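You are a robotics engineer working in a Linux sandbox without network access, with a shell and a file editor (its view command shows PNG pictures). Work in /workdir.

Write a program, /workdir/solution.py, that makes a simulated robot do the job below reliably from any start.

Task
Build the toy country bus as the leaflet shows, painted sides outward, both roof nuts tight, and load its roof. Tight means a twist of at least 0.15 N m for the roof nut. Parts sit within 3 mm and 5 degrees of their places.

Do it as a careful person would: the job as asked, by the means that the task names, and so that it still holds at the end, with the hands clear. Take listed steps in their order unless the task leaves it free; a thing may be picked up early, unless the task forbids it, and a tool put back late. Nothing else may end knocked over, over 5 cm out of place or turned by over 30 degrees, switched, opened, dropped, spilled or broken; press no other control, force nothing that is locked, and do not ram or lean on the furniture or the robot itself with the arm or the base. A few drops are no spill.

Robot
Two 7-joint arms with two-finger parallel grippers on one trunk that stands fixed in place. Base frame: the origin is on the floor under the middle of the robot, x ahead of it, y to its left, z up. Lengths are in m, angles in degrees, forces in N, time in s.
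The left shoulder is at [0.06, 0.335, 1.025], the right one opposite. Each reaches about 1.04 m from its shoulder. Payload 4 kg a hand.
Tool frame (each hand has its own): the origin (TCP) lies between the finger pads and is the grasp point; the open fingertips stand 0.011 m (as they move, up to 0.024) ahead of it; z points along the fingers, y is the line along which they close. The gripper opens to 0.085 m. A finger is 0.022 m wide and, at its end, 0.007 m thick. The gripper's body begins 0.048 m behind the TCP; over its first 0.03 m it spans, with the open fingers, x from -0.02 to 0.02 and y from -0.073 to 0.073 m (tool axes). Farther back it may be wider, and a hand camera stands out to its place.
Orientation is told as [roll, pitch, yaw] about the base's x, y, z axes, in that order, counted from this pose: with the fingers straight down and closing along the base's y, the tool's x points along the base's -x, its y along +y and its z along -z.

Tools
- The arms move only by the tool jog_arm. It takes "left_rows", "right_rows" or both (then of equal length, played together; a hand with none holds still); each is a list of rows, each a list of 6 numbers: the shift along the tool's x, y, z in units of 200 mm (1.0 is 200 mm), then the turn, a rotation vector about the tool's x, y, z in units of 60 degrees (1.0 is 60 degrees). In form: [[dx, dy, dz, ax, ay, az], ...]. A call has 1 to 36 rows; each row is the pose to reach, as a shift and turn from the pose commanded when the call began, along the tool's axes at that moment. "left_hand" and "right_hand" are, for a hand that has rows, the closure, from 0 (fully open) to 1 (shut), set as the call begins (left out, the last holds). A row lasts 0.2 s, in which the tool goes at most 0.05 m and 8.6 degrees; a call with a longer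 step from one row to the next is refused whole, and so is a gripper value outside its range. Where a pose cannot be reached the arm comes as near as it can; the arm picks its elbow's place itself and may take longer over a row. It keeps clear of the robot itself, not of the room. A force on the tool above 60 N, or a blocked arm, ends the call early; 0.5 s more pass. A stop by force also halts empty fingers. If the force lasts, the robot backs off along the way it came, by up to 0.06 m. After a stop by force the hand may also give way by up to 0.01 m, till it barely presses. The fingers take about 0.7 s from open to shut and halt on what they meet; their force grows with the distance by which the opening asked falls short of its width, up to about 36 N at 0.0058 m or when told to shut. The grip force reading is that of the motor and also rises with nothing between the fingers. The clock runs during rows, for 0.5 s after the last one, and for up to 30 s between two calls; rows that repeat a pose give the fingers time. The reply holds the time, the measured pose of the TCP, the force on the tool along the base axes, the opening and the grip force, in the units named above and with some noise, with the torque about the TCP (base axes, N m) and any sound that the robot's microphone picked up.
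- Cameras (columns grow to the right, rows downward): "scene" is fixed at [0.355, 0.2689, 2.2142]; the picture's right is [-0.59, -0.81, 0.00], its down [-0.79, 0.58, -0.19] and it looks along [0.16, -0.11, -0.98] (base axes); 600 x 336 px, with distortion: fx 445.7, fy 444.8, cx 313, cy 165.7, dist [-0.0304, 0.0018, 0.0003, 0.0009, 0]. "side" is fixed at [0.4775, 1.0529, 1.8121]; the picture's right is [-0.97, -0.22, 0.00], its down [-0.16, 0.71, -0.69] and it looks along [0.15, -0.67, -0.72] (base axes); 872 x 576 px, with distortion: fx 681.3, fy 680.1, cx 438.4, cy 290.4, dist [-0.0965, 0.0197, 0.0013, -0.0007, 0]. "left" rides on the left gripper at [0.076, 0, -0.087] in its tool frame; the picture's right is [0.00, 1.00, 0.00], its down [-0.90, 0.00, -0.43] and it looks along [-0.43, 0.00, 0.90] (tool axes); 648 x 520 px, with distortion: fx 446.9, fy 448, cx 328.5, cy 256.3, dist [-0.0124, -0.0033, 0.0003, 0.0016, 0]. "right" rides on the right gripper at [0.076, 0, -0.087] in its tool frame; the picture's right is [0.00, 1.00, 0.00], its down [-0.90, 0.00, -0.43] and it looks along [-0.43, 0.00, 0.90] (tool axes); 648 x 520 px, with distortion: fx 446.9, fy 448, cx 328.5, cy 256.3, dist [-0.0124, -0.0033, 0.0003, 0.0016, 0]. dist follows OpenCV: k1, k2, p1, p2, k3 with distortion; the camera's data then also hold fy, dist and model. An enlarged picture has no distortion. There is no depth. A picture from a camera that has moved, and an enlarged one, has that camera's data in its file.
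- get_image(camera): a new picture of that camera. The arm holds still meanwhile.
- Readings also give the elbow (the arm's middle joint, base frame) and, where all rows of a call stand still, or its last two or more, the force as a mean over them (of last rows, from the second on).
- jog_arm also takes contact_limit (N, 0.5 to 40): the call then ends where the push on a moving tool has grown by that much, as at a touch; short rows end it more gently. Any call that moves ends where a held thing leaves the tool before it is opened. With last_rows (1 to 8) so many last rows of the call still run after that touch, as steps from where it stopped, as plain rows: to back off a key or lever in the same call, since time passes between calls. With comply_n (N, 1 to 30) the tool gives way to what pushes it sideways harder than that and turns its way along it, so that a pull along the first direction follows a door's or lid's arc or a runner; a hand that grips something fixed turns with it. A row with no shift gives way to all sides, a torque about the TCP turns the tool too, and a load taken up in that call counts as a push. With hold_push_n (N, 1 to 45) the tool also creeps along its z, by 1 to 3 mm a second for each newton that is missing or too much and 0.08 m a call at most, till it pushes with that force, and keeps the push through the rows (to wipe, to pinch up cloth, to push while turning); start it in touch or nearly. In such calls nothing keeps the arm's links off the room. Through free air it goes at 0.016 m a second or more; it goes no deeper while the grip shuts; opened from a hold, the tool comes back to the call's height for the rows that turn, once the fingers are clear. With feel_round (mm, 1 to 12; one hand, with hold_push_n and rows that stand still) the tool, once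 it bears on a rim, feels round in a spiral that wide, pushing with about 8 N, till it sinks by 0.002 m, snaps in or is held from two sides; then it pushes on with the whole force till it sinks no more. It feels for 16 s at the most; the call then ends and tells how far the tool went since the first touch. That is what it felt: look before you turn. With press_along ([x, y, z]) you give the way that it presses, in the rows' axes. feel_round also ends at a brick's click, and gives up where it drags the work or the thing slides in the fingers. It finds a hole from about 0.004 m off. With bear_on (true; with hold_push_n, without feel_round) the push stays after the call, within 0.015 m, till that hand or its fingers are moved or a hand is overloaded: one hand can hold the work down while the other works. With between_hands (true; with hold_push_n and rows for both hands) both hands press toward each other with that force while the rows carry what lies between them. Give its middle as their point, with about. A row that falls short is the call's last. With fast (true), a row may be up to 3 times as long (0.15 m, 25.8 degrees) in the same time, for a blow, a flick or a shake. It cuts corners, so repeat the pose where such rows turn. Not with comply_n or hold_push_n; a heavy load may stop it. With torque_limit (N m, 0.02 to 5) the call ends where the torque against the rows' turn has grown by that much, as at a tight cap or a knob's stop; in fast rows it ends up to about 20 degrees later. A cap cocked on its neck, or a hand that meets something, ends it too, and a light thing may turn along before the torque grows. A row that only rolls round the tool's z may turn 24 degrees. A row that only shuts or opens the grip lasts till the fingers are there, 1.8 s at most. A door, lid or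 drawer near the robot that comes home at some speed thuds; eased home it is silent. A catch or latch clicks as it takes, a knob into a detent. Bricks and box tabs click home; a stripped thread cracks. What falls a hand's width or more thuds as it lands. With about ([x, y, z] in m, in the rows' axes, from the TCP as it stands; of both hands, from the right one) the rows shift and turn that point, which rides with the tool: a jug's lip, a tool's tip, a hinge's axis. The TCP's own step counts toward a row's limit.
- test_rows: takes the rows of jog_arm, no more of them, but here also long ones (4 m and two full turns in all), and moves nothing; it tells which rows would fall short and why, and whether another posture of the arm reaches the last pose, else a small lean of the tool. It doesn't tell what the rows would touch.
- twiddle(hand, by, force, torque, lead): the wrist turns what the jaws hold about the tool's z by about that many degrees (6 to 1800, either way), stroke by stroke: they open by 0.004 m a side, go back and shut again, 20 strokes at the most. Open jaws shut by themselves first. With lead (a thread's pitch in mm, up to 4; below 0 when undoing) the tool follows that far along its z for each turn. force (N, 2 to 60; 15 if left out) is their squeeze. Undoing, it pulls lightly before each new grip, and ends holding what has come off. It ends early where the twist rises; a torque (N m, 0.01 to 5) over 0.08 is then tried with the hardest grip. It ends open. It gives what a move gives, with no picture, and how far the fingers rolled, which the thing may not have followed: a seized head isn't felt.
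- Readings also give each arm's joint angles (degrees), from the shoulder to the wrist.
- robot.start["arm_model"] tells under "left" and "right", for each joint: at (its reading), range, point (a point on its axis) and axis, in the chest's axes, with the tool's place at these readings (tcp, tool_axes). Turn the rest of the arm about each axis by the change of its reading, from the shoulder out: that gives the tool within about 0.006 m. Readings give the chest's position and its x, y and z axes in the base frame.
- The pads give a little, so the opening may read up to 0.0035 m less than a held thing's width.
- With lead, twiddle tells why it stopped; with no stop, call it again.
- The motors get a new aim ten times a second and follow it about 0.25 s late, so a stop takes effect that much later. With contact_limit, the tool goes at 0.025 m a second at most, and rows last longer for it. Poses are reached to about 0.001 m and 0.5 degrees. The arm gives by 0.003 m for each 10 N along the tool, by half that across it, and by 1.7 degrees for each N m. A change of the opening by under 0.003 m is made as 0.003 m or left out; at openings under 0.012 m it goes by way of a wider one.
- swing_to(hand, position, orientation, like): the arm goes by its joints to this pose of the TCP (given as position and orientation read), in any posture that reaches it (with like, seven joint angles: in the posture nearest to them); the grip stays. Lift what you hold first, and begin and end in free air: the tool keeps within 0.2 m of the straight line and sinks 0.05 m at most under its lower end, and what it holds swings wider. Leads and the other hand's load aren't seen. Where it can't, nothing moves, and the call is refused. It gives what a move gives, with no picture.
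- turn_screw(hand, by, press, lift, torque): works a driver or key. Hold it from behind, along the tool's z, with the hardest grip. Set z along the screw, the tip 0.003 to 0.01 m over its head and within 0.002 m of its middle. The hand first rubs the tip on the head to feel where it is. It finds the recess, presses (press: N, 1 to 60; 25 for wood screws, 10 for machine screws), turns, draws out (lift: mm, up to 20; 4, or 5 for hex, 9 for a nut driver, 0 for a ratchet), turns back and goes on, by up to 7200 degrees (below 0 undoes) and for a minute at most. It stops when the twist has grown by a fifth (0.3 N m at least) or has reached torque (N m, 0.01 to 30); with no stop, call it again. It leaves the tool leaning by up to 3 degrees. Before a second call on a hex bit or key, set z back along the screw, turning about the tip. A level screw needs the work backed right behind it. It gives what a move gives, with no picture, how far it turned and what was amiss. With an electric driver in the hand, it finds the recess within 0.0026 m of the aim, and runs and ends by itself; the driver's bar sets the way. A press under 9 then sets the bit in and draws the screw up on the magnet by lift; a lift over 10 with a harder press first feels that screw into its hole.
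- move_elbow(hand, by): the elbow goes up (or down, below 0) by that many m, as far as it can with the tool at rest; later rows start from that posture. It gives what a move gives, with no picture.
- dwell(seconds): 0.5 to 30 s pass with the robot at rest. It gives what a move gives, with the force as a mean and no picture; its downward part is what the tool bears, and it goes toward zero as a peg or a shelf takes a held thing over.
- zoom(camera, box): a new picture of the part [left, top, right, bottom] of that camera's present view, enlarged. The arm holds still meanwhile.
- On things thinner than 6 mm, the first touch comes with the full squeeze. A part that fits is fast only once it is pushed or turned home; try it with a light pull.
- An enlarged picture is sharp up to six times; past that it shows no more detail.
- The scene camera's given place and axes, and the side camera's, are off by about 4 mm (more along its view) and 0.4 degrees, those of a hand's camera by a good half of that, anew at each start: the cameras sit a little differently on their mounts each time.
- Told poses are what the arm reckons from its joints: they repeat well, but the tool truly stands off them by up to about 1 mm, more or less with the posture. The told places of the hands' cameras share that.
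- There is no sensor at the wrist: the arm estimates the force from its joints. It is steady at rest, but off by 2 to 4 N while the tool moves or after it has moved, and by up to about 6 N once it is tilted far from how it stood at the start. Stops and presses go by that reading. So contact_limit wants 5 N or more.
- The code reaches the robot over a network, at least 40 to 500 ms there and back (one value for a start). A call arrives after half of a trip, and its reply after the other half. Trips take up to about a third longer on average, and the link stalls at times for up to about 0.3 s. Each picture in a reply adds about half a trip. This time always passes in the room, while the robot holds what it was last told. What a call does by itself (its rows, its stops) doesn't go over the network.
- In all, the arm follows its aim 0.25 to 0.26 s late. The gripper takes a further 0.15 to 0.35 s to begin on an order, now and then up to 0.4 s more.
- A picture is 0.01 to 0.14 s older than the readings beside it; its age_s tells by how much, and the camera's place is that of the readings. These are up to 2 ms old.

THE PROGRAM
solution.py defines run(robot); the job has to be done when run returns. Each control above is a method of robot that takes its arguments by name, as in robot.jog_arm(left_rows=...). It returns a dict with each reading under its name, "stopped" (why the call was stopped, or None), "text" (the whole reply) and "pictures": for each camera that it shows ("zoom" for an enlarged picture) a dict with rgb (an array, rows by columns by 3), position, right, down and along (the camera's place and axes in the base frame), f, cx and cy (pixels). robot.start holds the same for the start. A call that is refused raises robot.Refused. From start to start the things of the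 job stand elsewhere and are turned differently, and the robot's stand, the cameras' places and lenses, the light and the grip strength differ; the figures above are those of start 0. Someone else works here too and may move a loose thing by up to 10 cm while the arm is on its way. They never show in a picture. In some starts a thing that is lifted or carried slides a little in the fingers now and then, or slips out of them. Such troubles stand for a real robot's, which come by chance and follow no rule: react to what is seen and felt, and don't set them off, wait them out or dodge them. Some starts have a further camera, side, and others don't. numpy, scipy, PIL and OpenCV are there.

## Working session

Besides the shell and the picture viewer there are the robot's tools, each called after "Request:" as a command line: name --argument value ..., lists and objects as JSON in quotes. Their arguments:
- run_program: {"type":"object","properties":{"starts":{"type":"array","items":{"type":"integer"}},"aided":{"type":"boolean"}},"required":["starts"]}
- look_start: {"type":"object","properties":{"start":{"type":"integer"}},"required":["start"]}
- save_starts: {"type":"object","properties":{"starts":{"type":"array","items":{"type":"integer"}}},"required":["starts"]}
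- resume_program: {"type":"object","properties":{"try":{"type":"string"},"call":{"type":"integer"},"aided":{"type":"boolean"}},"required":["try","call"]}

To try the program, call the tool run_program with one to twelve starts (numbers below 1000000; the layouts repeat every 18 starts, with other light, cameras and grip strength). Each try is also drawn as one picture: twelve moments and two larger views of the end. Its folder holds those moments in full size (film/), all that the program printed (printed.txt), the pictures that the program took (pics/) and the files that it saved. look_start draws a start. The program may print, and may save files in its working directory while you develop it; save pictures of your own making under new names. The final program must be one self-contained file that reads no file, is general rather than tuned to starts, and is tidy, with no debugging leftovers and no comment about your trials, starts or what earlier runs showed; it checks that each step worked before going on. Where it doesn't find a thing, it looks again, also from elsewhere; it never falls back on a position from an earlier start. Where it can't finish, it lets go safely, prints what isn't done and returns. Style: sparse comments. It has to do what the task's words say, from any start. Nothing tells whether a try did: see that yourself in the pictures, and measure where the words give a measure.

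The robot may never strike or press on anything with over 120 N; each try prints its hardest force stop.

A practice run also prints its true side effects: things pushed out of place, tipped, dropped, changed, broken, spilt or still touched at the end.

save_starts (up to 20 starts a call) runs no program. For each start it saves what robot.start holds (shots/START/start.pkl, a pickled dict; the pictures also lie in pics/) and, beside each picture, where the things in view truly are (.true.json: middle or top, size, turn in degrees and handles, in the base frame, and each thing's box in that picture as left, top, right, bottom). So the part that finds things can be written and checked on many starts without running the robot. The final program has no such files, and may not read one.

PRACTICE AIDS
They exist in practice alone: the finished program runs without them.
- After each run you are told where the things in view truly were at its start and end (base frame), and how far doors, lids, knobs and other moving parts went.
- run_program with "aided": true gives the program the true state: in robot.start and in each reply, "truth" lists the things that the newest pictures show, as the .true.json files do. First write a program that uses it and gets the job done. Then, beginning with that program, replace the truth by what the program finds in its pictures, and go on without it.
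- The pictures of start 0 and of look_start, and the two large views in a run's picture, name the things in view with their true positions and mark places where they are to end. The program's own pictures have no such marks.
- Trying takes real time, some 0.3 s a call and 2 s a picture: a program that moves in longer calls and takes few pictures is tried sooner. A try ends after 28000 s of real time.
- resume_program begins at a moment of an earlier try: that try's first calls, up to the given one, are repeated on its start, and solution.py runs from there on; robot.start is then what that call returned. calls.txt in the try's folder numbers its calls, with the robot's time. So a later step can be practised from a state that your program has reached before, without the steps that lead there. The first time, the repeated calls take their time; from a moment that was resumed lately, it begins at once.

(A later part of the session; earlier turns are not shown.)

```bash
cd /workdir; cat src/p8_job.py
```

```text
# ---------------------------------------------------------------- building the bus

PEG, STUD = 9 * MM, 16 * MM
TOUCH, PATIENCE = 6, 8
BERTH = (-0.255, -0.11, 0)
HANDLES = {'bonnet': 0.5, 'windscreen': 1.0, 'orange seat': 0.0, 'purple seat': 0.2}
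DROPS = {'board': 11 * MM}
TORQUE, PITCH = 0.3, 1 * MM


def variants(shape, T, half=False):
    """The poses that come to the same as T."""
    spins = range(0, 180 if half else 360, 30) if shape.is_round and abs(T[2, 2]) > 0.995 else [0]
    return [T @ turn('z', angle) for angle in spins]


class Builder(Bench):
    def __init__(self, robot):
        super().__init__(robot)
        self.focus = self.chassis

    # ------------------------------------------------------------ taking and standing down

    def plan(self, thing, goals, start=None, **limits):
        """The best way to carry a thing, from its own place or another, to one of the goals."""
        after = self.relief([thing])
        start = thing.pose if start is None else start
        before = Relief(self.placed([thing]) + [(thing.shape, start)], self.table)
        starts = [(T, 0.0) for T in variants(thing.shape, start, half=True)]
        return best_plan(self.arms, thing.shape, starts, goals, before, after, **limits)

    def take(self, thing, plan):
        """Looks at the thing from close by and grasps it."""
        arm, twirl, self.focus = plan.arm, inv(thing.pose) @ plan.start, thing
        look = plan.start @ plan.grasp @ frame((0, 0, -35 * MM))
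        self.travel(arm, arm.within(raised(look, max(0, self.headroom(arm, self.relief(), look, plan.opening)))), plan.opening)
        if not self.confirm(thing.base or thing, arm.look()) or thing.shape.offset(thing.pose @ twirl, plan.start) > 7 * MM:
            raise Trouble(f'the {thing.kind} is not where it was')
        thing.pose = thing.pose @ twirl
        goal = thing.pose @ plan.grasp
        self.travel(arm, raised(goal, max(8 * MM, self.headroom(arm, self.relief(), goal, grade=4))))
        if arm.glide(goal, step=10 * MM, contact_limit=TOUCH) and arm.tool[2, 3] > goal[2, 3] + 3 * MM:
            raise Trouble(f'something is in the way of the {thing.kind}')
        slip = untwist(inv(arm.tool) @ goal) * (1, 0, 1, 0, 1, 0)
        arm.span = plan.width
        if arm.jaws(0) > plan.width + 2 * MM or not arm.grips():
            arm.jaws(plan.opening)
            raise Trouble(f'the fingers missed the {thing.kind}')
        arm.held, arm.grip = thing, twist(slip) @ inv(plan.grasp)

    def let_go(self, arm, play=5 * MM):
        arm.held.pose, arm.held = arm.tool @ arm.grip, None
        arm.jaws(min(WIDE, arm.span + play))

    def set_down(self, arm, goal):
        """Lays the held part on the table and sees that it stays as laid."""
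        thing = arm.held
        self.travel(arm, raised(goal @ inv(arm.grip), 15 * MM))
        for _ in range(3):
            self.confirm_held(arm, arm.look())
            if gap(thing.pose, goal)[1] < 3:
                break
            self.travel(arm, raised(goal @ inv(arm.grip), 15 * MM))
        self.move(arm, raised(goal @ inv(arm.grip), 6 * MM))
        arm.glide(raised(goal @ inv(arm.grip), -6 * MM), step=3 * MM, contact_limit=TOUCH)
        self.let_go(arm, 10 * MM)
        thing.pose = thing.shape.laid(thing.pose, self.level)
        self.move(arm, arm.within(arm.tool @ frame((0, 0, -35 * MM))), step=15 * MM)
        if not self.confirm(thing, arm.look()):
            raise Trouble(f'the {thing.kind} did not stay as it was laid')

    def spots(self, thing, rests, banned=(), elbow_room=45 * MM):
        """Free places on the table, the handiest first: for each, the thing's poses there with their costs."""
        shape, relief = thing.shape, Relief(self.placed([thing]) + list(banned), self.table)
        grid = table_grid(self.table, 12 * MM)[:28].reshape(-1, 3)
        stances = [(turn('z', yaw_of(self.chassis.pose) + angle) @ rest, 0 if shape.is_round else abs(angle) / 90)
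                   for rest in rests for angle in (0, -30, 30, -60, 60, -90, 90, -120, 120, -150, 150, 180)]
        gaps = []
        for T, _ in stances:
            points = grid[:, None] + apply(T, shape.cloud[::4])
            gaps.append(relief.clearance(points) * on_table(self.table, points, 15 * MM).all(1))
        far = np.min([np.linalg.norm((grid - arm.shoulder)[:, :2], axis=1) for arm in self.arms], axis=0)
        edge = np.maximum(45 * MM + SHAPES['table'].points[:, 0].min() - apply(inv(self.table), grid)[:, 0], 0)
        score = (np.minimum(gaps[0], elbow_room) - 0.5 * np.maximum(far - 0.63, 0) - edge
                 - 0.04 * np.linalg.norm(grid - thing.pose[:3, 3], axis=1)) - (gaps[0] < 15 * MM)
        while score.max() > -0.2:
            k = score.argmax()
            yield [(frame(grid[k]) @ T, cost) for (T, cost), left in zip(stances, gaps) if left[k] >= 15 * MM]
            score[np.linalg.norm(grid - grid[k], axis=1) < elbow_room + 5 * MM] = -1

    def leading_to(self, thing, stances, goals, **limits):
        """Those of the stances from which one carry reaches a goal, each with the cost of that."""
        plans = ((T, self.plan(thing, goals, T, **limits)) for T, _ in stances)
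        return [(T, 2 - plan.merit / 2) for T, plan in plans if plan]

    def stages(self, thing, banned, choose):
        """The sets of poses by way of which a thing comes to stand in a free place, the last set first."""
        for turnings, elbow_room in ((0, 45 * MM), (3, 80 * MM)):
            rests = thing.shape.rests if turnings else thing.shape.rests[:1]
            for stances in itertools.islice(self.spots(thing, rests, banned, elbow_room), 12):
                stages = [self.plan(thing, stances) and choose([stance for stance in stances if stance[0][2, 2] > 0.99])]
                while stages[-1]:
                    if self.plan(thing, stages[-1]):
                        return stages
                    stances = [stance for stance in stances if not any(stance[0] is T for T, _ in stages[-1])]
                    stages.append(len(stages) <= turnings and self.leading_to(thing, stances, stages[-1]))

    def carry(self, thing, stages):
        for goals in reversed(stages):
            plan = self.plan(thing, goals)
            if not plan:
                raise Trouble(f'no grasp serves to turn the {thing.kind}')
            self.take(thing, plan)
            self.set_down(plan.arm, plan.goal)

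    def restand(self, thing, banned=(), choose=list):
        """Stands a loose thing upright in a free place, turning it over step by step if it has fallen.

        Where the hand has no room for that, a neighbour is moved away first."""
        fallen, stages = not thing.stands, self.stages(thing, banned, choose)
        if stages:
            self.carry(thing, stages)
            return self.orient(thing) if fallen else None
        relief = Relief([(thing.shape, thing.pose)], self.table)
        gaps = {t: relief.clearance(apply(t.pose, t.shape.cloud)) for t in self.loose() if t is not thing}
        for neighbour in sorted((t for t in gaps if gaps[t] < 50 * MM), key=gaps.get):
            stages = self.stages(neighbour, [*banned, (neighbour.shape, neighbour.pose)], list)
            if stages:
                self.carry(neighbour, stages)
                break
        raise Trouble(f'the hand has no room to move the {thing.kind}')

    def put_aside(self, arm):
        """Lays down what the hand holds, where that is easiest with the grip as it is."""
        thing, relief = arm.held, self.relief()
        self.confirm_held(arm, arm.look())

        def effort(goal):
            tool = goal @ inv(arm.grip)
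            return max(hand_lift(relief, arm.span + 10 * MM, tool[:3, :3], tool[None, :3, 3], 1)[0], 0) + max(10 * MM - arm.ease(tool), 0)

        spots = itertools.islice(self.spots(thing, [thing.shape.rest_like(thing.pose)]), 12)
        self.set_down(arm, min((T for stances in spots for T, _ in stances), key=effort))

    # ------------------------------------------------------------ fitting parts

    def line_up(self, arm, base, place, height):
        """Brings the held part to that height over its place, going by the pictures."""
        thing = arm.held
        for _ in range(4):
            view = arm.look()
            if not self.confirm_held(arm, view):
                raise Trouble(f'the {thing.kind} is not seen in the fingers')
            if thing is not self.roof and not self.confirm(base, view):
                raise Trouble('the bus is not seen under the hand')
            goal = base.pose @ place
            above, beside = thing.shape.misfit(thing.pose, goal)
            if above < height + 4 * MM and beside < 0.7 * MM:
                return
            if above > height + 4 * MM or beside > 3 * MM:
                self.move(arm, raised(goal, max(height, (thing.pose - goal)[2, 3])) @ inv(arm.grip))
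            if arm.glide(raised(goal, height) @ inv(arm.grip), step=10 * MM, contact_limit=TOUCH):
                self.move(arm, raised(arm.tool, 6 * MM))
            elif above < height + 4 * MM and beside < 2 * MM:
                return
            arm.settle()

    def hover(self, arm, goal, height):
        """Carries the held part over the goal, or a little aside where something tall is close."""
        relief = self.relief()
        poses = [goal @ frame((x * MM, 0, 0)) @ inv(arm.grip) for x in (0, 8, -8)]
        heights = [max(height, self.headroom(arm, relief, T, grade=3)) for T in poses]
        k = np.argmin(np.add(heights, (0, 30 * MM, 30 * MM)))
        self.travel(arm, arm.within(raised(poses[k], heights[k])))

    def insert(self, arm, base, place, drop):
        """Lowers the held part onto its pegs, trying round about them if it misses."""
        thing = arm.held
        height = max((STUD if thing is self.roof else PEG) + 3 * MM, drop + MM)
        floor = (base.pose @ place @ inv(arm.grip))[2, 3] + drop
        self.hover(arm, base.pose @ place, height + 7 * MM)
        swivel = np.degrees(1.5 * MM / thing.shape.radius)
        for x, y, yaw in ((0, 0, 0), (0, 0, 0), (1.5, 0, 0), (-1.5, 0, 0), (0, 1.5, 0), (0, -1.5, 0), (0, 0, swivel), (0, 0, -swivel)):
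            aim = place @ upright(x * MM, y * MM, 0, yaw)
            self.line_up(arm, base, aim, height)
            if self.slide_home(arm, base.pose @ aim, floor) if drop else self.lower_home(arm, base, aim):
                return
            self.move(arm, raised(arm.tool, max(height - (thing.pose - base.pose @ place)[2, 3], 4 * MM)))
        raise Trouble(f'the {thing.kind} did not go onto its pegs')

    def lower_home(self, arm, base, place):
        """The pegs need no push, and a push on an overhang would tip the bus."""
        arm.glide(raised(base.pose @ place, MM) @ inv(arm.grip), step=2 * MM, contact_limit=TOUCH)
        view = arm.look()
        seen = self.confirm_held(arm, view) and (arm.held is self.roof or self.confirm(base, view))
        return seen and arm.held.shape.misfit(arm.held.pose, base.pose @ place)[0] < 4.5 * MM

    def slide_home(self, arm, goal, floor):
        """Where the fingers can't follow the part down, it slides onto its pegs between them."""
        low = goal @ inv(arm.grip)
        low[2, 3] = max(low[2, 3], floor)
        arm.glide(low, step=3 * MM, contact_limit=TOUCH)
        arm.jaws(arm.span + 2.5 * MM)
        top = apply(goal, arm.held.shape.points)[:, 2].max()
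        over = raised(low, top + 3.5 * MM - apply(low, hand_cloud(12)[0])[:, 2].min())
        arm.glide(over)
        if arm.jaws(0) < arm.span - 5 * MM:
            arm.glide(raised(over, -9 * MM), step=3 * MM, contact_limit=15)
            arm.glide(over)
            arm.grip = inv(arm.tool) @ goal
            return True
        arm.jaws(arm.span + 2.5 * MM)
        arm.glide(raised(low, floor - low[2, 3]), step=3 * MM, contact_limit=TOUCH)
        arm.jaws(0)
        arm.held.pose = raised(goal, PEG - 2 * MM)
        arm.grip = inv(arm.tool) @ arm.held.pose
        return False

    def set_on_stud(self, arm, base, place):
        self.hover(arm, base.pose @ place, 18 * MM)
        self.line_up(arm, base, place, 11 * MM)
        arm.glide(raised(base.pose @ place, 2 * MM) @ inv(arm.grip), step=3 * MM, contact_limit=TOUCH)

    def screw_down(self, arm, base, place):
        """Turns the nut in the fingers until it is down and has twice withstood the torque."""
        nut, arm.held, stops, rolled = arm.held, None, 0, 0
        for _ in range(9):
            angle, tight = arm.tighten(TORQUE, PITCH)
            stops, rolled = (stops + 1) * tight, rolled + angle
            view = arm.look()
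            self.confirm(base, view)
            seat = base.pose @ place
            guess = raised(seat, np.clip(arm.tool[2, 3] - fingertip(arm.span) - seat[2, 3] - 3 * MM, 0, THREAD))
            nut.pose, quality, _ = fit(nut.shape, guess, [view], np.r_[0.4 * MM, 0.4 * MM, 3 * MM, np.radians([0.1, 0.1, 15])],
                                       self.placed([nut]))
            height = (nut.pose - seat)[2, 3]
            if stops >= 2 and (height < PLAY or rolled / 360 * PITCH > THREAD - 2 * MM):
                return
            if quality < SURE:
                break
            self.move(arm, tool_pose(seat[:3, 3] + (max(height, 0) + 3 * MM + fingertip(arm.span)) * UP, arm.attitude(arm.aim)[0]))
        raise Trouble('the nut did not come down tight')

    def check(self, arm, thing, base, place):
        """Draws the hand back and sees whether the part sits in its place."""
        thing.pose = base.pose @ place
        self.move(arm, raised(arm.tool, 30 * MM))
        view = arm.look()
        self.confirm(base, view)
        thing.pose, quality, _ = self.refit(thing.shape, base.pose @ place, [view], spread(0.8, 0.6), spread(4, 4), [thing])
        if quality < SURE or max(thing.shape.misfit(thing.pose, base.pose @ place)) > 3 * MM:
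            raise Trouble(f'the {thing.kind} does not sit in its place')

    def fetch(self, thing, goal):
        """The plan that takes a part to its place, after standing it elsewhere if no grasp serves both ends."""
        limits = dict(leans=(0,)) if thing.kind == 'nut' else {}
        goals = [(raised(T, DROPS.get(thing.kind, 0)), 0) for T in variants(thing.shape, goal)]
        plan = (thing.pose[2, 2] > 0.995 if thing.shape.is_round else thing.stands) and self.plan(thing, goals, **limits)
        if not plan:
            self.restand(thing, choose=lambda stances: self.leading_to(thing, stances, goals, **limits))
            plan = self.plan(thing, goals, **limits)
        if not plan:
            raise Trouble(f'no grasp takes the {thing.kind} to its place')
        return plan

    def install(self, thing, step):
        (base, place), seated = self.site(step), self.sits(thing, step)
        if seated:
            thing.pose = raised(base.pose @ place, max((thing.pose - base.pose @ place)[2, 3], 0))
        plan = self.fetch(thing, base.pose @ place)
        arm, drop = plan.arm, DROPS.get(thing.kind, 0)
        place = inv(base.pose) @ raised(plan.goal, -drop)
        if thing is self.roof:
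            self.travel(arm, arm.within(raised(plan.goal @ plan.grasp, 20 * MM)), WIDE)
            self.confirm(base, arm.look())
        self.take(thing, plan)
        if thing.kind == 'nut':
            if not seated:
                self.set_on_stud(arm, base, place)
            self.screw_down(arm, base, place)
        else:
            self.insert(arm, base, place, drop)
            self.let_go(arm)
        self.check(arm, thing, base, place)

    # ------------------------------------------------------------ bringing the bus within reach

    def drag(self, goal):
        """Slides the bus to the goal by a part that is fitted on it, if one can be grasped."""
        bus, shift = self.family(self.chassis), goal @ inv(self.chassis.pose)
        before, after = self.relief(), self.relief(bus)
        plans = {t: best_plan(self.arms, t.shape, [(t.pose, HANDLES[t.kind])], [(shift @ t.pose, 0)], before, after)
                 for t in bus if t.kind in HANDLES}
        handle = max((t for t in plans if plans[t]), key=lambda t: plans[t].merit, default=None)
        if not handle:
            return
        arm, relative = plans[handle].arm, inv(self.chassis.pose) @ handle.pose
        self.take(handle, plans[handle])
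        arm.held, tool = None, goal @ relative @ inv(arm.grip)
        arm.glide(raised(tool, arm.tool[2, 3] - tool[2, 3]), step=12 * MM)
        T = arm.tool @ arm.grip @ inv(relative)
        self.put(self.chassis, upright(*T[:2, 3], goal[2, 3], yaw_of(T)))
        arm.jaws(plans[handle].opening)
        self.move(arm, raised(arm.tool, 45 * MM))
        if not self.confirm(self.chassis, arm.look()):
            raise Trouble('the bus did not follow the hand')

    def swept(self, goal):
        """The chassis's poses on its way to the goal."""
        T = self.chassis.pose
        return [upright(*(T + share * (goal - T))[:3, 3], yaw_of(T) + share * wrap(yaw_of(goal) - yaw_of(T)))
                for share in np.linspace(0, 1, 9)]

    def nudge(self):
        """Draws the bus as near to the shoulders as the loose things allow."""
        relief, T = self.relief(self.family(self.chassis)), self.chassis.pose
        outline = self.chassis.shape.cloud[::3]
        needed = min(38 * MM, relief.clearance(apply(T, outline)))

        def effort(U):
            places = apply(U, np.array([(-158, 0, 0), (SEAT_X['green'], 0, 0), (SEAT_X['teal'], 0, 0)]) * MM)
            reach = np.min([np.linalg.norm((places - arm.shoulder)[:, :2], axis=1) for arm in self.arms], axis=0)
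            return np.maximum(reach - 0.68, 0).sum() + 0.1 * gap(T, U)[0] + abs(wrap(yaw_of(U) + 90)) * 0.5 * MM

        poses = [frame((-dx * MM, dy * MM, 0)) @ T @ turn('z', angle)
                 for dx in range(0, 130, 8) for dy in range(-20, 110, 10) for angle in range(-12, 13, 3)]
        for goal in sorted(poses, key=effort):
            if effort(goal) > effort(T) - 25 * MM:
                return
            if (relief.clearance(apply(goal, outline)) >= needed
                    and min(relief.clearance(apply(U, outline)) for U in self.swept(goal)) > 8 * MM):
                return self.drag(goal)

    def berth_pose(self):
        """Where both hands reach the bus from straight above."""
        return upright(*apply(self.table, BERTH)[:2], self.chassis.pose[2, 3], yaw_of(self.table) - 90)

    def clear_lane(self, things, goal):
        """Stands aside those of the things that lie on the bus's way to the goal."""
        lane = [(self.chassis.shape, T) for T in self.swept(self.berth_pose()) + [self.chassis.pose]]
        relief = Relief([(self.chassis.shape, T) for T in self.swept(goal)], self.table)
        for thing in sorted(things, key=lambda t: t.pose[0, 3]):
            if relief.clearance(apply(thing.pose, thing.shape.cloud)) < 12 * MM:
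                self.restand(thing, lane)

    def make_way(self, thing):
        """Brings the bus nearer, as far as the next part needs it, and keeps it free of loose things."""
        berth = self.berth_pose()
        if thing.kind == 'green seat':
            self.clear_lane([t for t in self.loose() if t.kind == 'board'], berth)
        if thing.kind in ('grille', 'green seat'):
            self.nudge()
        if thing.kind in ('board', 'roof') and self.chassis.shape.offset(self.chassis.pose, berth) > 30 * MM:
            self.clear_lane(self.loose(), berth)
            self.drag(berth)
        self.clear_lane([t for t in self.loose() if t is not thing], self.chassis.pose)

    # ------------------------------------------------------------ the job

    def steps_left(self):
        return [k for k in range(len(STEPS)) if k not in [thing.step for thing in self.things]]

    def do_step(self, step):
        parts = [thing for thing in self.loose() if thing.kind == STEPS[step][0]]
        thing = self.focus = max(parts, key=lambda t: (self.sits(t, step), t is self.focus))
        if not self.sits(thing, step):
            self.make_way(thing)
        if thing.kind == 'nut' or not self.sits(thing, step):
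            self.install(thing, step)
        self.join(thing, step)

    def empty_hands(self):
        for arm in (a for a in self.arms if a.held):
            arm.jaws(0)
            if arm.grips():
                self.put_aside(arm)
            else:
                self.let_go(arm)

    def build(self):
        """Works through the steps. After any trouble, and at the end, it takes a new look at things."""
        self.survey()
        troubles, unsure = collections.Counter(), False
        while self.steps_left() or unsure:
            try:
                if unsure:
                    self.empty_hands()
                    self.review(self.focus if self.steps_left() else self.chassis)
                    unsure = False
                else:
                    self.do_step(self.steps_left()[0])
                    unsure = not self.steps_left()
            except Trouble as trouble:
                print(f'Trouble: {trouble}.')
                unsure = True
            troubles[len(self.steps_left())] += unsure
            if max(troubles.values()) > PATIENCE:
                return

    def finish(self):
        """Lets go, draws the hands clear and tells what is left undone."""
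        with contextlib.suppress(Trouble):
            self.empty_hands()
        for arm in self.arms:
            with contextlib.suppress(Trouble):
                self.park(arm)
        left = [STEPS[step][0] for step in self.steps_left()]
        print(f'Not done. Still to be fitted: {", ".join(left)}.' if left else 'The bus is built and loaded.')


def run(robot):
    builder = Builder(robot)
    try:
        builder.build()
    except Trouble as trouble:
        print(f'Stopping: {trouble}.')
    builder.finish()
```

```bash
cd /workdir; cat src/p3_fit.py src/p5_find.py
```

```text
# ---------------------------------------------------------------- pictures and edge fitting

Fit = collections.namedtuple('Fit', 'pose quality extent')


class View:
    """A picture, freed of distortion, with its camera's pose and the things that may block it."""

    def __init__(self, picture, mount=np.eye(4)):
        self.rgb = picture['rgb']
        self.K = np.array([[picture['f'], 0, picture['cx']],
                           [0, picture.get('fy', picture['f']), picture['cy']], [0, 0, 1.0]])
        if 'dist' in picture:
            self.rgb = cv2.undistort(self.rgb, self.K, np.array(picture['dist'], float))
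        axes = Rotation.from_matrix(np.c_[picture['right'], picture['down'], picture['along']])
        self.told = frame(picture['position'], axes.as_matrix())
        self.pose = self.told @ mount
        self.size = np.array(self.rgb.shape[1::-1])
        self.tone = np.log(self.rgb.astype(np.float32) + 40)
        self.blockers = []

    @property
    def eye(self):
        return self.pose[:3, 3]

    def project(self, points):
        local = apply(inv(self.pose), points)
        return (local / np.maximum(local[..., 2:], 1e-3)) @ self.K[:2].T

    def cast(self, pixel, z):
        """Where a pixel's ray meets the level z."""
        ray = self.pose[:3, :3] @ np.linalg.solve(self.K, np.r_[pixel, 1])
        return self.eye + ray * (z - self.eye[2]) / min(ray[2], -1e-3)

    def sees(self, points, others=()):
        pixels = self.project(points)
        seen = ((pixels > 6) & (pixels < self.size - 7)).all(1)
        for shape, T in [*self.blockers, *others]:
            back = inv(T)
            seen[seen] = ~hidden(shape.body, apply(back, points[seen]), apply(back, self.eye), 0.0)
        return seen


class Profiles:
    """Edge strength across a shape's outline in one view, and how the outline moves with the pose."""

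    def __init__(self, view, shape, T, basis, sigma, others):
        points, along, weight = shape.outline(apply(inv(T), view.eye))
        points, along = apply(T, points), along @ T[:3, :3].T
        seen = view.sees(points, others)
        points, along, self.weight = points[seen], along[seen], weight[seen]
        self.points, self.count = points, len(points)
        if not self.count:
            return
        pixels = view.project(points)
        tangent = unit(view.project(points + 1e-4 * along) - pixels)
        normal = tangent @ np.array([[0, 1.0], [-1.0, 0]])
        shift = np.stack([((view.project(points + 1e-5 * axis) - pixels) * normal).sum(1) / 1e-5
                          for axis in basis[:3, :3].T], 1)
        self.J = np.c_[shift, np.cross(apply(inv(basis), points), shift)]
        self.doubt = np.median(np.linalg.norm(self.J * sigma, axis=1))
        self.step = max(0.5, self.doubt / 6)
        self.offsets = np.arange(-30, 31) * self.step
        tone = cv2.GaussianBlur(view.tone, (0, 0), max(0.7, self.step))
        lines = 0
        for slide in (-1.5, 0, 1.5):
            grid = (pixels + slide * tangent)[:, None] + self.offsets[None, :, None] * normal[:, None]
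            lines = lines + cv2.remap(tone, grid.astype(np.float32), None, cv2.INTER_LINEAR,
                                      borderMode=cv2.BORDER_REPLICATE) / 3
        slope = np.linalg.norm(np.gradient(lines, axis=1), axis=2) / self.step * max(1.0, self.step)
        strength = slope ** 2 / (slope ** 2 + 0.04 ** 2)
        left, mid, right = slope[:, :-2], slope[:, 1:-1], slope[:, 2:]
        peak = (mid > left) & (mid >= right)
        self.peaks = np.pad(np.where(peak, strength[:, 1:-1], 0), ((0, 0), (1, 1)))
        bend = np.minimum(left - 2 * mid + right, -1e-9)
        self.places = self.offsets + np.pad(np.where(peak, (left - right) / (2 * bend), 0), ((0, 0), (1, 1))) * self.step

    def score(self, steps):
        blurred = cv2.GaussianBlur(self.peaks.astype(np.float32), (13, 1), 1.6)
        index = np.clip(np.rint(steps @ self.J.T / self.step).astype(int) + 30, 0, 60)
        return np.minimum(blurred, 0.25)[np.arange(self.count), index] @ self.weight

    def pull(self, step, width):
        """For each sample, the offset to the edges near it and the trust in that."""
        miss = self.places - (self.J @ step)[:, None]
        share = self.peaks * np.exp(-0.5 * (miss / (width * self.step)) ** 2)
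        total = share.sum(1)
        return (share * miss).sum(1) / np.maximum(total, 1e-9), total / (total + 0.15)


def fit(shape, T, views, sigma, others=(), axes=None):
    """Moves the pose T until the shape's edges lie on those in the views.

    sigma is the doubt in T along and about the axes (the base's if left out).
    Returns the pose, the share of the outline that found an edge, and how much of the outline shows."""
    chance = np.random.default_rng(0)
    basis = frame(apply(T, shape.middle), axes)
    total = np.zeros(6)
    for scale in (1.0, 0.35, 0.1, 0.0):
        now = basis @ twist(total) @ inv(basis) @ T
        centre = basis @ frame(total[:3])
        sets = [Profiles(view, shape, now, centre, sigma * scale, others) for view in views]
        sets = [s for s in sets if s.count > 4]
        if not sets:
            return Fit(T, 0.0, 0.0)
        step = np.zeros(6)
        if max(s.doubt for s in sets) > 0.8:
            steps = chance.normal(size=(2500, 6)) * sigma * scale
            steps[0] = 0
            step = steps[np.argmax(sum(s.score(steps) for s in sets))]
        for width in (3.0, 2.5, 2.0, 1.5, 1.5, 1.5):
            H, g = np.diag(sigma ** -2.0), -(total + step) / sigma ** 2
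            for s in sets:
                miss, trust = s.pull(step, width)
                w = trust * s.weight / (2.5 * s.step) ** 2 / (1 + s.weight.sum() / 30)
                H, g = H + s.J.T @ (s.J * w[:, None]), g + s.J.T @ (w * miss)
            step = step + np.linalg.solve(H, g)
        extent = sum(s.weight.sum() for s in sets)
        quality = sum(s.pull(step, 2.0)[1] @ s.weight for s in sets) / extent / 0.87
        total = np.r_[total[:3] + step[:3], untwist(twist(step) @ twist(total))[3:]]
    return Fit(basis @ twist(total) @ inv(basis) @ T, quality, extent)


# ---------------------------------------------------------------- finding things by colour and outline

# Hue, saturation and log brightness, in a picture balanced so that the table top reads TABLE_TONE,
# then the spreads of saturation, hue (as a distance in the colour plane) and brightness.
TABLE_TONE = np.array([0.84, 0.93, 1.0])
PAINTS = dict(
    table=(210, 0.16, -0.05, 0.05, 0.025, 0.3), shadow=(203, 0.13, -0.8, 0.04, 0.025, 0.35),
    red=(2, 0.6, 0.05, 0.13, 0.06, 0.5), orange=(25, 0.53, 0.15, 0.12, 0.06, 0.4),
    yellow=(45, 0.44, 0.1, 0.13, 0.05, 0.45), brass=(41, 0.45, -0.2, 0.11, 0.05, 0.55),
    wood=(31, 0.33, 0.25, 0.07, 0.04, 0.3), peg=(28, 0.43, -0.35, 0.1, 0.05, 0.55),
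    tan=(44, 0.28, -0.05, 0.09, 0.05, 0.5), brown=(13, 0.39, -0.55, 0.1, 0.05, 0.55),
    green=(137, 0.37, -0.3, 0.12, 0.07, 0.55), teal=(186, 0.52, -0.25, 0.13, 0.05, 0.55),
    blue=(223, 0.55, -0.15, 0.11, 0.05, 0.6), purple=(270, 0.41, -0.35, 0.12, 0.06, 0.55),
    cream=(190, 0.035, 0.45, 0.05, 0.03, 0.3), paper=(25, 0.08, 0.35, 0.07, 0.04, 0.3),
    grey=(210, 0.06, 0.35, 0.045, 0.025, 0.3), black=(0, 0.02, -1.7, 0.18, 0.15, 0.5))


def silhouette(view, shape, T, grow=0):
    mask = np.zeros(view.rgb.shape[:2], np.uint8)
    for solid in shape.body:
        pixels = np.clip(view.project(apply(T, solid.points)), -4000, 4000)
        cv2.fillConvexPoly(mask, cv2.convexHull(np.rint(pixels).astype(np.int32)), 1)
    return cv2.dilate(mask, np.ones((2 * grow + 1,) * 2, np.uint8)) > 0


def render(view, placed):
    """For each pixel, the distance to the nearest of the placed shapes and its paint there."""
    rays = unit(np.insert(np.indices(view.size).T, 2, 1, -1) @ (view.pose[:3, :3] @ inv(view.K)).T)
    depth, paints = np.full(rays.shape[:2], np.inf), np.full(rays.shape[:2], '', '<U9')
    for shape, T in placed:
        for solid in shape.solids:
            pixels = np.clip(view.project(apply(T, solid.points)), 0, view.size).astype(int)
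            window = tuple(map(slice, pixels.min(0)[::-1], pixels.max(0)[::-1] + 1))
            normals = solid.planes[:, :3] @ T[:3, :3].T
            rate = rays[window] @ normals.T + 1e-12
            reach = (normals @ (T[:3, 3] - view.eye) - solid.planes[:, 3]) / rate
            enter, leave = np.where(rate < 0, reach, 0).max(-1), np.where(rate > 0, reach, np.inf).min(-1)
            hit = enter < np.minimum(leave, depth[window])
            depth[window][hit], paints[window][hit] = enter[hit], solid.paint or 'paper'
    return depth, paints


def table_grid(table, step, inset=10 * MM):
    """Places on the table top, in rows from its near edge."""
    x, y, _ = SHAPES['table'].points.max(0) - inset
    return apply(table, np.stack(np.meshgrid(np.arange(-x, x, step), np.arange(-y, y, step), 0, indexing='ij'), -1)[:, :, 0])


def on_table(table, points, inset=0.0):
    return (np.abs(apply(inv(table), points)[..., :2]) < SHAPES['table'].points.max(0)[:2] - inset).all(-1)


class Colours:
    """How much each pixel of a view speaks for a paint rather than for the table or anything else."""

    def __init__(self, view, table):
        self.view = view
        self.open = np.ones(view.rgb.shape[:2], bool)
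        for shape, T in view.blockers:
            self.open &= ~silhouette(view, shape, T, 3)
        self.ground = silhouette(view, SHAPES['table'], table)
        self.depth = np.full(self.open.size, np.inf)
        rgb = cv2.GaussianBlur(view.rgb.astype(np.float32), (0, 0), 0.8) + 4
        index, usable = self.index(table_grid(table, 8 * MM)[:50].reshape(-1, 3))
        tones = np.log(rgb.reshape(-1, 3)[index[usable]])
        tones = np.c_[tones - tones.mean(1, keepdims=True), tones.mean(1) / 8]
        mode = max(tones[::20], key=lambda tone: (np.linalg.norm(tones - tone, axis=1) < 0.03).sum())
        mode = tones[np.linalg.norm(tones - mode, axis=1) < 0.04].mean(0)
        rgb *= TABLE_TONE / np.exp(mode[:3] + 8 * mode[3])
        value = rgb.max(2)
        self.chroma = (rgb @ np.exp(2j * np.pi * np.arange(3) / 3) / value).astype(np.complex64)
        self.value = np.log(value)
        self.plain = np.abs(self.chroma - TABLE_TONE @ np.exp(2j * np.pi * np.arange(3) / 3)) < 0.12
        self.rest = np.logaddexp(np.logaddexp(self.density('table') - 0.7, self.density('shadow') - 3), -2.0)
        self.maps = {}

    def offsets(self, paint):
        """How many spreads each pixel lies from a paint in saturation, hue and brightness."""
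        hue, saturation, value, *widths = PAINTS[paint]
        off = self.chroma * np.exp(-1j * np.radians(hue)) - saturation
        return [d / w for d, w in zip((off.real, off.imag, self.value - value), widths)]

    def density(self, paint, slack=1.0):
        return -0.5 * sum((d / slack) ** 2 for d in self.offsets(paint)) - np.log(15.7 * slack ** 3 * np.prod(PAINTS[paint][3:]))

    def expect(self, placed):
        """Takes known things as the background, so that what lies on them still shows."""
        depth, paints = render(self.view, placed)
        self.depth = depth.ravel()
        self.ground |= np.isfinite(depth)
        self.open &= self.ground
        for paint in set(np.unique(paints)) - {''}:
            region = cv2.dilate((paints == paint).astype(np.uint8), np.ones((5, 5), np.uint8)) > 0
            if paint in PAINTS and paint != 'paper':
                density = np.where(region, self.density(paint, 1.3) + 1, -np.inf)
                self.rest, self.plain = np.logaddexp(self.rest, density), self.plain | (density > -1)
            else:
                self.open &= ~region

    def evidence(self, paint):
        if paint not in self.maps:
            if paint.startswith('not '):
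                odds = np.minimum(np.hypot(*self.offsets(paint[4:])[:2]) - 2.5, -np.log(np.exp(self.rest) - 0.13) / 2)
            else:
                odds = (self.density(paint) - self.rest) / 2
            self.maps[paint] = np.tanh(odds).ravel().astype(np.float32)
        return self.maps[paint]

    def index(self, points):
        """Each point's pixel, and whether that shows anything not yet accounted for."""
        pixels = np.rint(self.view.project(points)).astype(int)
        inside = ((pixels >= 0) & (pixels < self.view.size)).all(-1)
        index = np.where(inside, pixels[..., 1] * self.view.size[0] + pixels[..., 0], 0)
        ahead = ((points - self.view.eye) ** 2).sum(-1) < (self.depth[index] + 3 * MM) ** 2
        return index, inside & ahead & self.open.ravel()[index]


def colour_score(sights, shape, rotation, places, count=None, only=None):
    """How well the paints agree with the views, for a shape turned so and put at each of the places.

    Returns the summed evidence and its mean."""
    points, normals, paints = shape.skin
    total, weight = np.zeros(len(places)), np.zeros(len(places))
    for sight in sights:
        eye = (sight.view.eye - places.mean(0)) @ rotation
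        facing = (unit(eye - points) * normals).sum(1)
        keep = np.flatnonzero((facing > 0.1) & (paints == (only or paints)))
        stride = max(1, len(keep) // count) if count else 1
        keep = keep[::stride] if count else keep[~hidden(shape.body, points[keep], eye, -0.1 * MM)]
        index, usable = sight.index(places[:, None] + points[keep] @ rotation.T)
        share = usable * facing[keep] * stride / np.linalg.norm(eye) / (paints == (only or paints)).sum()
        for paint in set(paints[keep]):
            columns = paints[keep] == paint
            total += (sight.evidence(paint)[index[:, columns]] * share[:, columns]).sum(1)
        weight += share.sum(1)
    return total, total / (weight + 0.2)


def apron_score(sights, shape, T):
    """How far the thing's surroundings look like bare table."""
    total, weight = 0.0, 40.0
    for sight in sights:
        ring = silhouette(sight.view, shape, T, 6) & ~silhouette(sight.view, shape, T, 2) & sight.open & sight.ground
        total, weight = total + sight.plain[ring].sum() * 2 - ring.sum(), weight + ring.sum()
    return total / weight


def mark_score(sights, shape, T):
    """How much better the shape's mark shows as it stands than turned half round."""
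    ahead, behind = [colour_score(sights, shape, U[:3, :3], U[None, :3, 3], only=shape.mark)[1][0]
                     for U in (T, T @ turn('z', 180))]
    return ahead - behind


def suspects(sights, shape, rest, table, count):
    """The places on the table where the shape's chief paint shows most."""
    points, _, paints = shape.skin
    paint = max(sorted(set(paints)), key=list(paints).count)
    step = 4 * MM
    grid, heat = table_grid(table, step), 0
    for height in np.percentile(apply(rest, points[paints == paint])[:, 2], (35, 70, 97)):
        grid[..., 2] = height
        total, weight = 0, 0.5
        for sight in sights:
            index, usable = sight.index(grid)
            usable &= sight.ground.ravel()[index]
            total, weight = total + usable * (sight.evidence(paint)[index] + 1) / 2, weight + usable
        heat = heat + (total / weight) ** 2
    width = 0.3 * shape.radius / step
    heat = cv2.GaussianBlur(heat, (0, 0), width) - 0.8 * cv2.GaussianBlur(heat, (0, 0), 3 * width)
    for _ in range(count):
        best = np.unravel_index(heat.argmax(), heat.shape)
        if heat[best] < 0.01:
            return
        yield grid[best] * (1, 1, 0)
        heat[np.linalg.norm(grid - grid[best], axis=2) < 0.8 * shape.radius] = 0


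def sweep(sights, shape, T, step, yaws):
    """For each turn of the pose about its middle, the level shift at which the colours agree best."""
    offsets = np.array(list(itertools.product(np.arange(-5, 6) * step, np.arange(-5, 6) * step, [0])))
    middle = frame(apply(T, shape.middle))
    tries = []
    for yaw in yaws:
        U = middle @ turn('z', yaw) @ inv(middle) @ T
        sums, means = colour_score(sights, shape, U[:3, :3], offsets + U[:3, 3], 70)
        tries.append((sums.max(), means[sums.argmax()], frame(offsets[sums.argmax()]) @ U))
    return sorted(tries, key=lambda t: -t[0])


def rate(sights, shape, T, quality):
    """The merit of a pose, from the quality of its edges, its colours and its surroundings."""
    return quality + colour_score(sights, shape, T[:3, :3], T[None, :3, 3])[1][0] + 0.5 * apron_score(sights, shape, T)


def judge(sights, shape, T, others):
    """Fits a guessed pose on the table to the edges, and rates it."""
    views, step = [s.view for s in sights], max(3 * MM, shape.radius / 15)
    doubt = np.r_[step, step, 1 * MM, np.radians([0.2, 0.2, 4])]
    T = fit(shape, T, views, doubt, others).pose
    T, quality, _ = fit(shape, T, views, doubt / 3, others)
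    return rate(sights, shape, T, quality), T


def search(sights, shape, table, others, yaws=range(0, 360, 10)):
    """The likely poses of a shape that stands upright on the table, best first, with their merit."""
    rest = frame((*-shape.middle[:2], table[2, 3] - shape.points[:, 2].min()))
    step = max(2 * MM, shape.radius / 15)
    guesses = []
    for place in suspects(sights, shape, rest, table, 6):
        near = [s for s in sights if s.index(apply(frame(place) @ rest, shape.points))[1].any()]
        tries = sweep(near, shape, frame(place) @ rest, step, [0] if shape.is_round else yaws)
        flipped = [t for t in tries if gap(t[2], tries[0][2])[1] > 135]
        for _, score, T in tries[:1] + flipped[:1]:
            for share in (1, 0.5) if score > -0.2 else ():
                _, score, T = sweep(near, shape, T, share * step, np.arange(-2, 3) * 3 * share)[0]
            if on_table(table, apply(T, shape.middle)):
                guesses.append((score, T, near))
    guesses = sorted(guesses, key=lambda g: -g[0])[:6]
    return sorted((judge(near, shape, T, others) for score, T, near in guesses if score > 0), key=lambda f: -f[0])


def blobs(sights, shape, relief, table):
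    """The places, on the table or on top of things, where the shape's paints show in several views."""
    paints, step = list(shape.skin[2]), 5 * MM
    grid = table_grid(table, step, 0)[:, :, None] + np.arange(0.5, 40)[:, None] * step * UP
    low = relief.lift(grid[..., None, :]) > -40 * MM
    for paint in (p for p in sorted(set(paints)) if paints.count(p) > 0.15 * len(paints)):
        total, weight = 0, 0.7
        for sight in sights:
            index, usable = sight.index(grid[low])
            total, weight = total + usable * (sight.evidence(paint)[index] + 1) / 2, weight + usable
        heat = np.zeros(low.shape, np.float32)
        heat[low] = (total / weight) ** 3
        heat = gaussian_filter(heat, np.array([1, 1, 0.3]) * 0.25 * shape.radius / step)
        floor = 0.2 * heat.max()
        for _ in range(3):
            best = np.unravel_index(heat.argmax(), heat.shape)
            if heat[best] > floor:
                yield grid[best]
            heat[np.linalg.norm(grid - grid[best], axis=-1) < 0.8 * shape.radius] = 0


def evolve(sights, shape, place, level):
    """Poses near a place in which the shape's colours agree with the views, bred from all its rests."""
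    chance = np.random.default_rng(0)
    points, normals, paints = (column[::8] for column in shape.skin)
    points, corners = points - shape.middle, shape.points[ConvexHull(shape.points).vertices] - shape.middle
    turns = np.array([(turn('z', yaw) @ rest)[:3, :3] for rest in shape.rests for yaw in range(0, 360, 20)])
    middles = np.tile(place, (len(turns), 1))
    for scale in 0.72 ** np.arange(10):
        brood = 2400 // len(turns)
        steps = chance.normal(size=(len(turns), brood, 6)) * scale * np.repeat([3 * MM + 0.12 * shape.radius, 0.3], 3)
        steps[..., 3:5] *= chance.choice([0, 1], steps.shape[:2] + (1,))
        steps[:, 0] = 0
        R = Rotation.from_rotvec(steps[..., 3:].reshape(-1, 3)).as_matrix() @ np.repeat(turns, brood, 0)
        t = (middles[:, None] + steps[..., :3]).reshape(-1, 3)
        t[:, 2] = np.maximum(t[:, 2], level - (R[:, 2] @ corners.T).min(1))
        P, N, score = points @ R.swapaxes(1, 2) + t[:, None], normals @ R.swapaxes(1, 2), 0
        for sight in sights:
            index, usable = sight.index(P)
            share = np.maximum(N @ unit(sight.view.eye - place), 0) * usable
            score += sum((sight.evidence(p)[index[:, paints == p]] * share[:, paints == p]).sum(1) for p in set(paints))
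        best = score.reshape(-1, brood).argmax(1) + np.arange(len(turns)) * brood
        best = best[np.argsort(-score[best])[:max(8, 2 * len(best) // 3)]]
        turns, middles = R[best], t[best]
    return [(s, frame(m, axes) @ frame(-shape.middle)) for s, m, axes in zip(score[best], middles, turns)]


def judge_freely(sights, shape, T, level, others):
    """Like judge, for a shape that may lie askew. One that nearly rests on the table is laid there."""
    views = [s.view for s in sights]
    for mm, degrees in ((3, 8), (1.5, 4)):
        T, quality, _ = fit(shape, T, views, spread(mm, degrees), others)
    T = shape.unrolled(T)
    flat = shape.laid(T, level)
    sink = apply(T, shape.points)[:, 2] - apply(flat, shape.points)[:, 2]
    if np.abs(sink).max() < 4 * MM:
        merit, flat = judge(sights, shape, flat, others)
        return merit + 0.1, shape.laid(flat, level)
    height = apply(T, shape.points)[:, 2].min() - level
    return rate(sights, shape, T, quality) - (height < -3 * MM), T


def search_freely(sights, shape, places, level, others, last):
    """The best pose of a shape that may lie any way up near one of the places, with its merit.

    Where the pictures leave a choice, it is taken to stand upright and to point as it last did."""
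    guesses = sorted((guess for place in places for guess in evolve(sights, shape, place, level)), key=lambda g: -g[0])
    distinct = []
    for score, T in guesses:
        if score > 0.6 * guesses[0][0] and all(np.abs(np.abs(T[:3, :3].T @ U[:3, :3]) - np.eye(3)).max() > 0.25
                                               or gap(T, U)[0] > 2.2 * shape.radius for U in distinct):
            distinct.append(T)
    lengths, middle = np.ptp(shape.points, axis=0) ** 4, frame(shape.middle)
    best = (0, last)
    for T in [last] + distinct[:5]:
        T = judge_freely(sights, shape, T, level, others)[1]
        for flip in (np.eye(4), *(turn(axis, 180) for axis in 'xyz')):
            merit, U = judge_freely(sights, shape, T @ middle @ flip @ inv(middle), level, others)
            likeness = 0 if shape.is_round else np.average(np.diag(U[:3, :3].T @ last[:3, :3]), weights=lengths)
            merit += 0.12 * (U[2, 2] > 0.9) + 0.05 * likeness
            best = max(best, (merit, U), key=lambda found: found[0])
    return best
```

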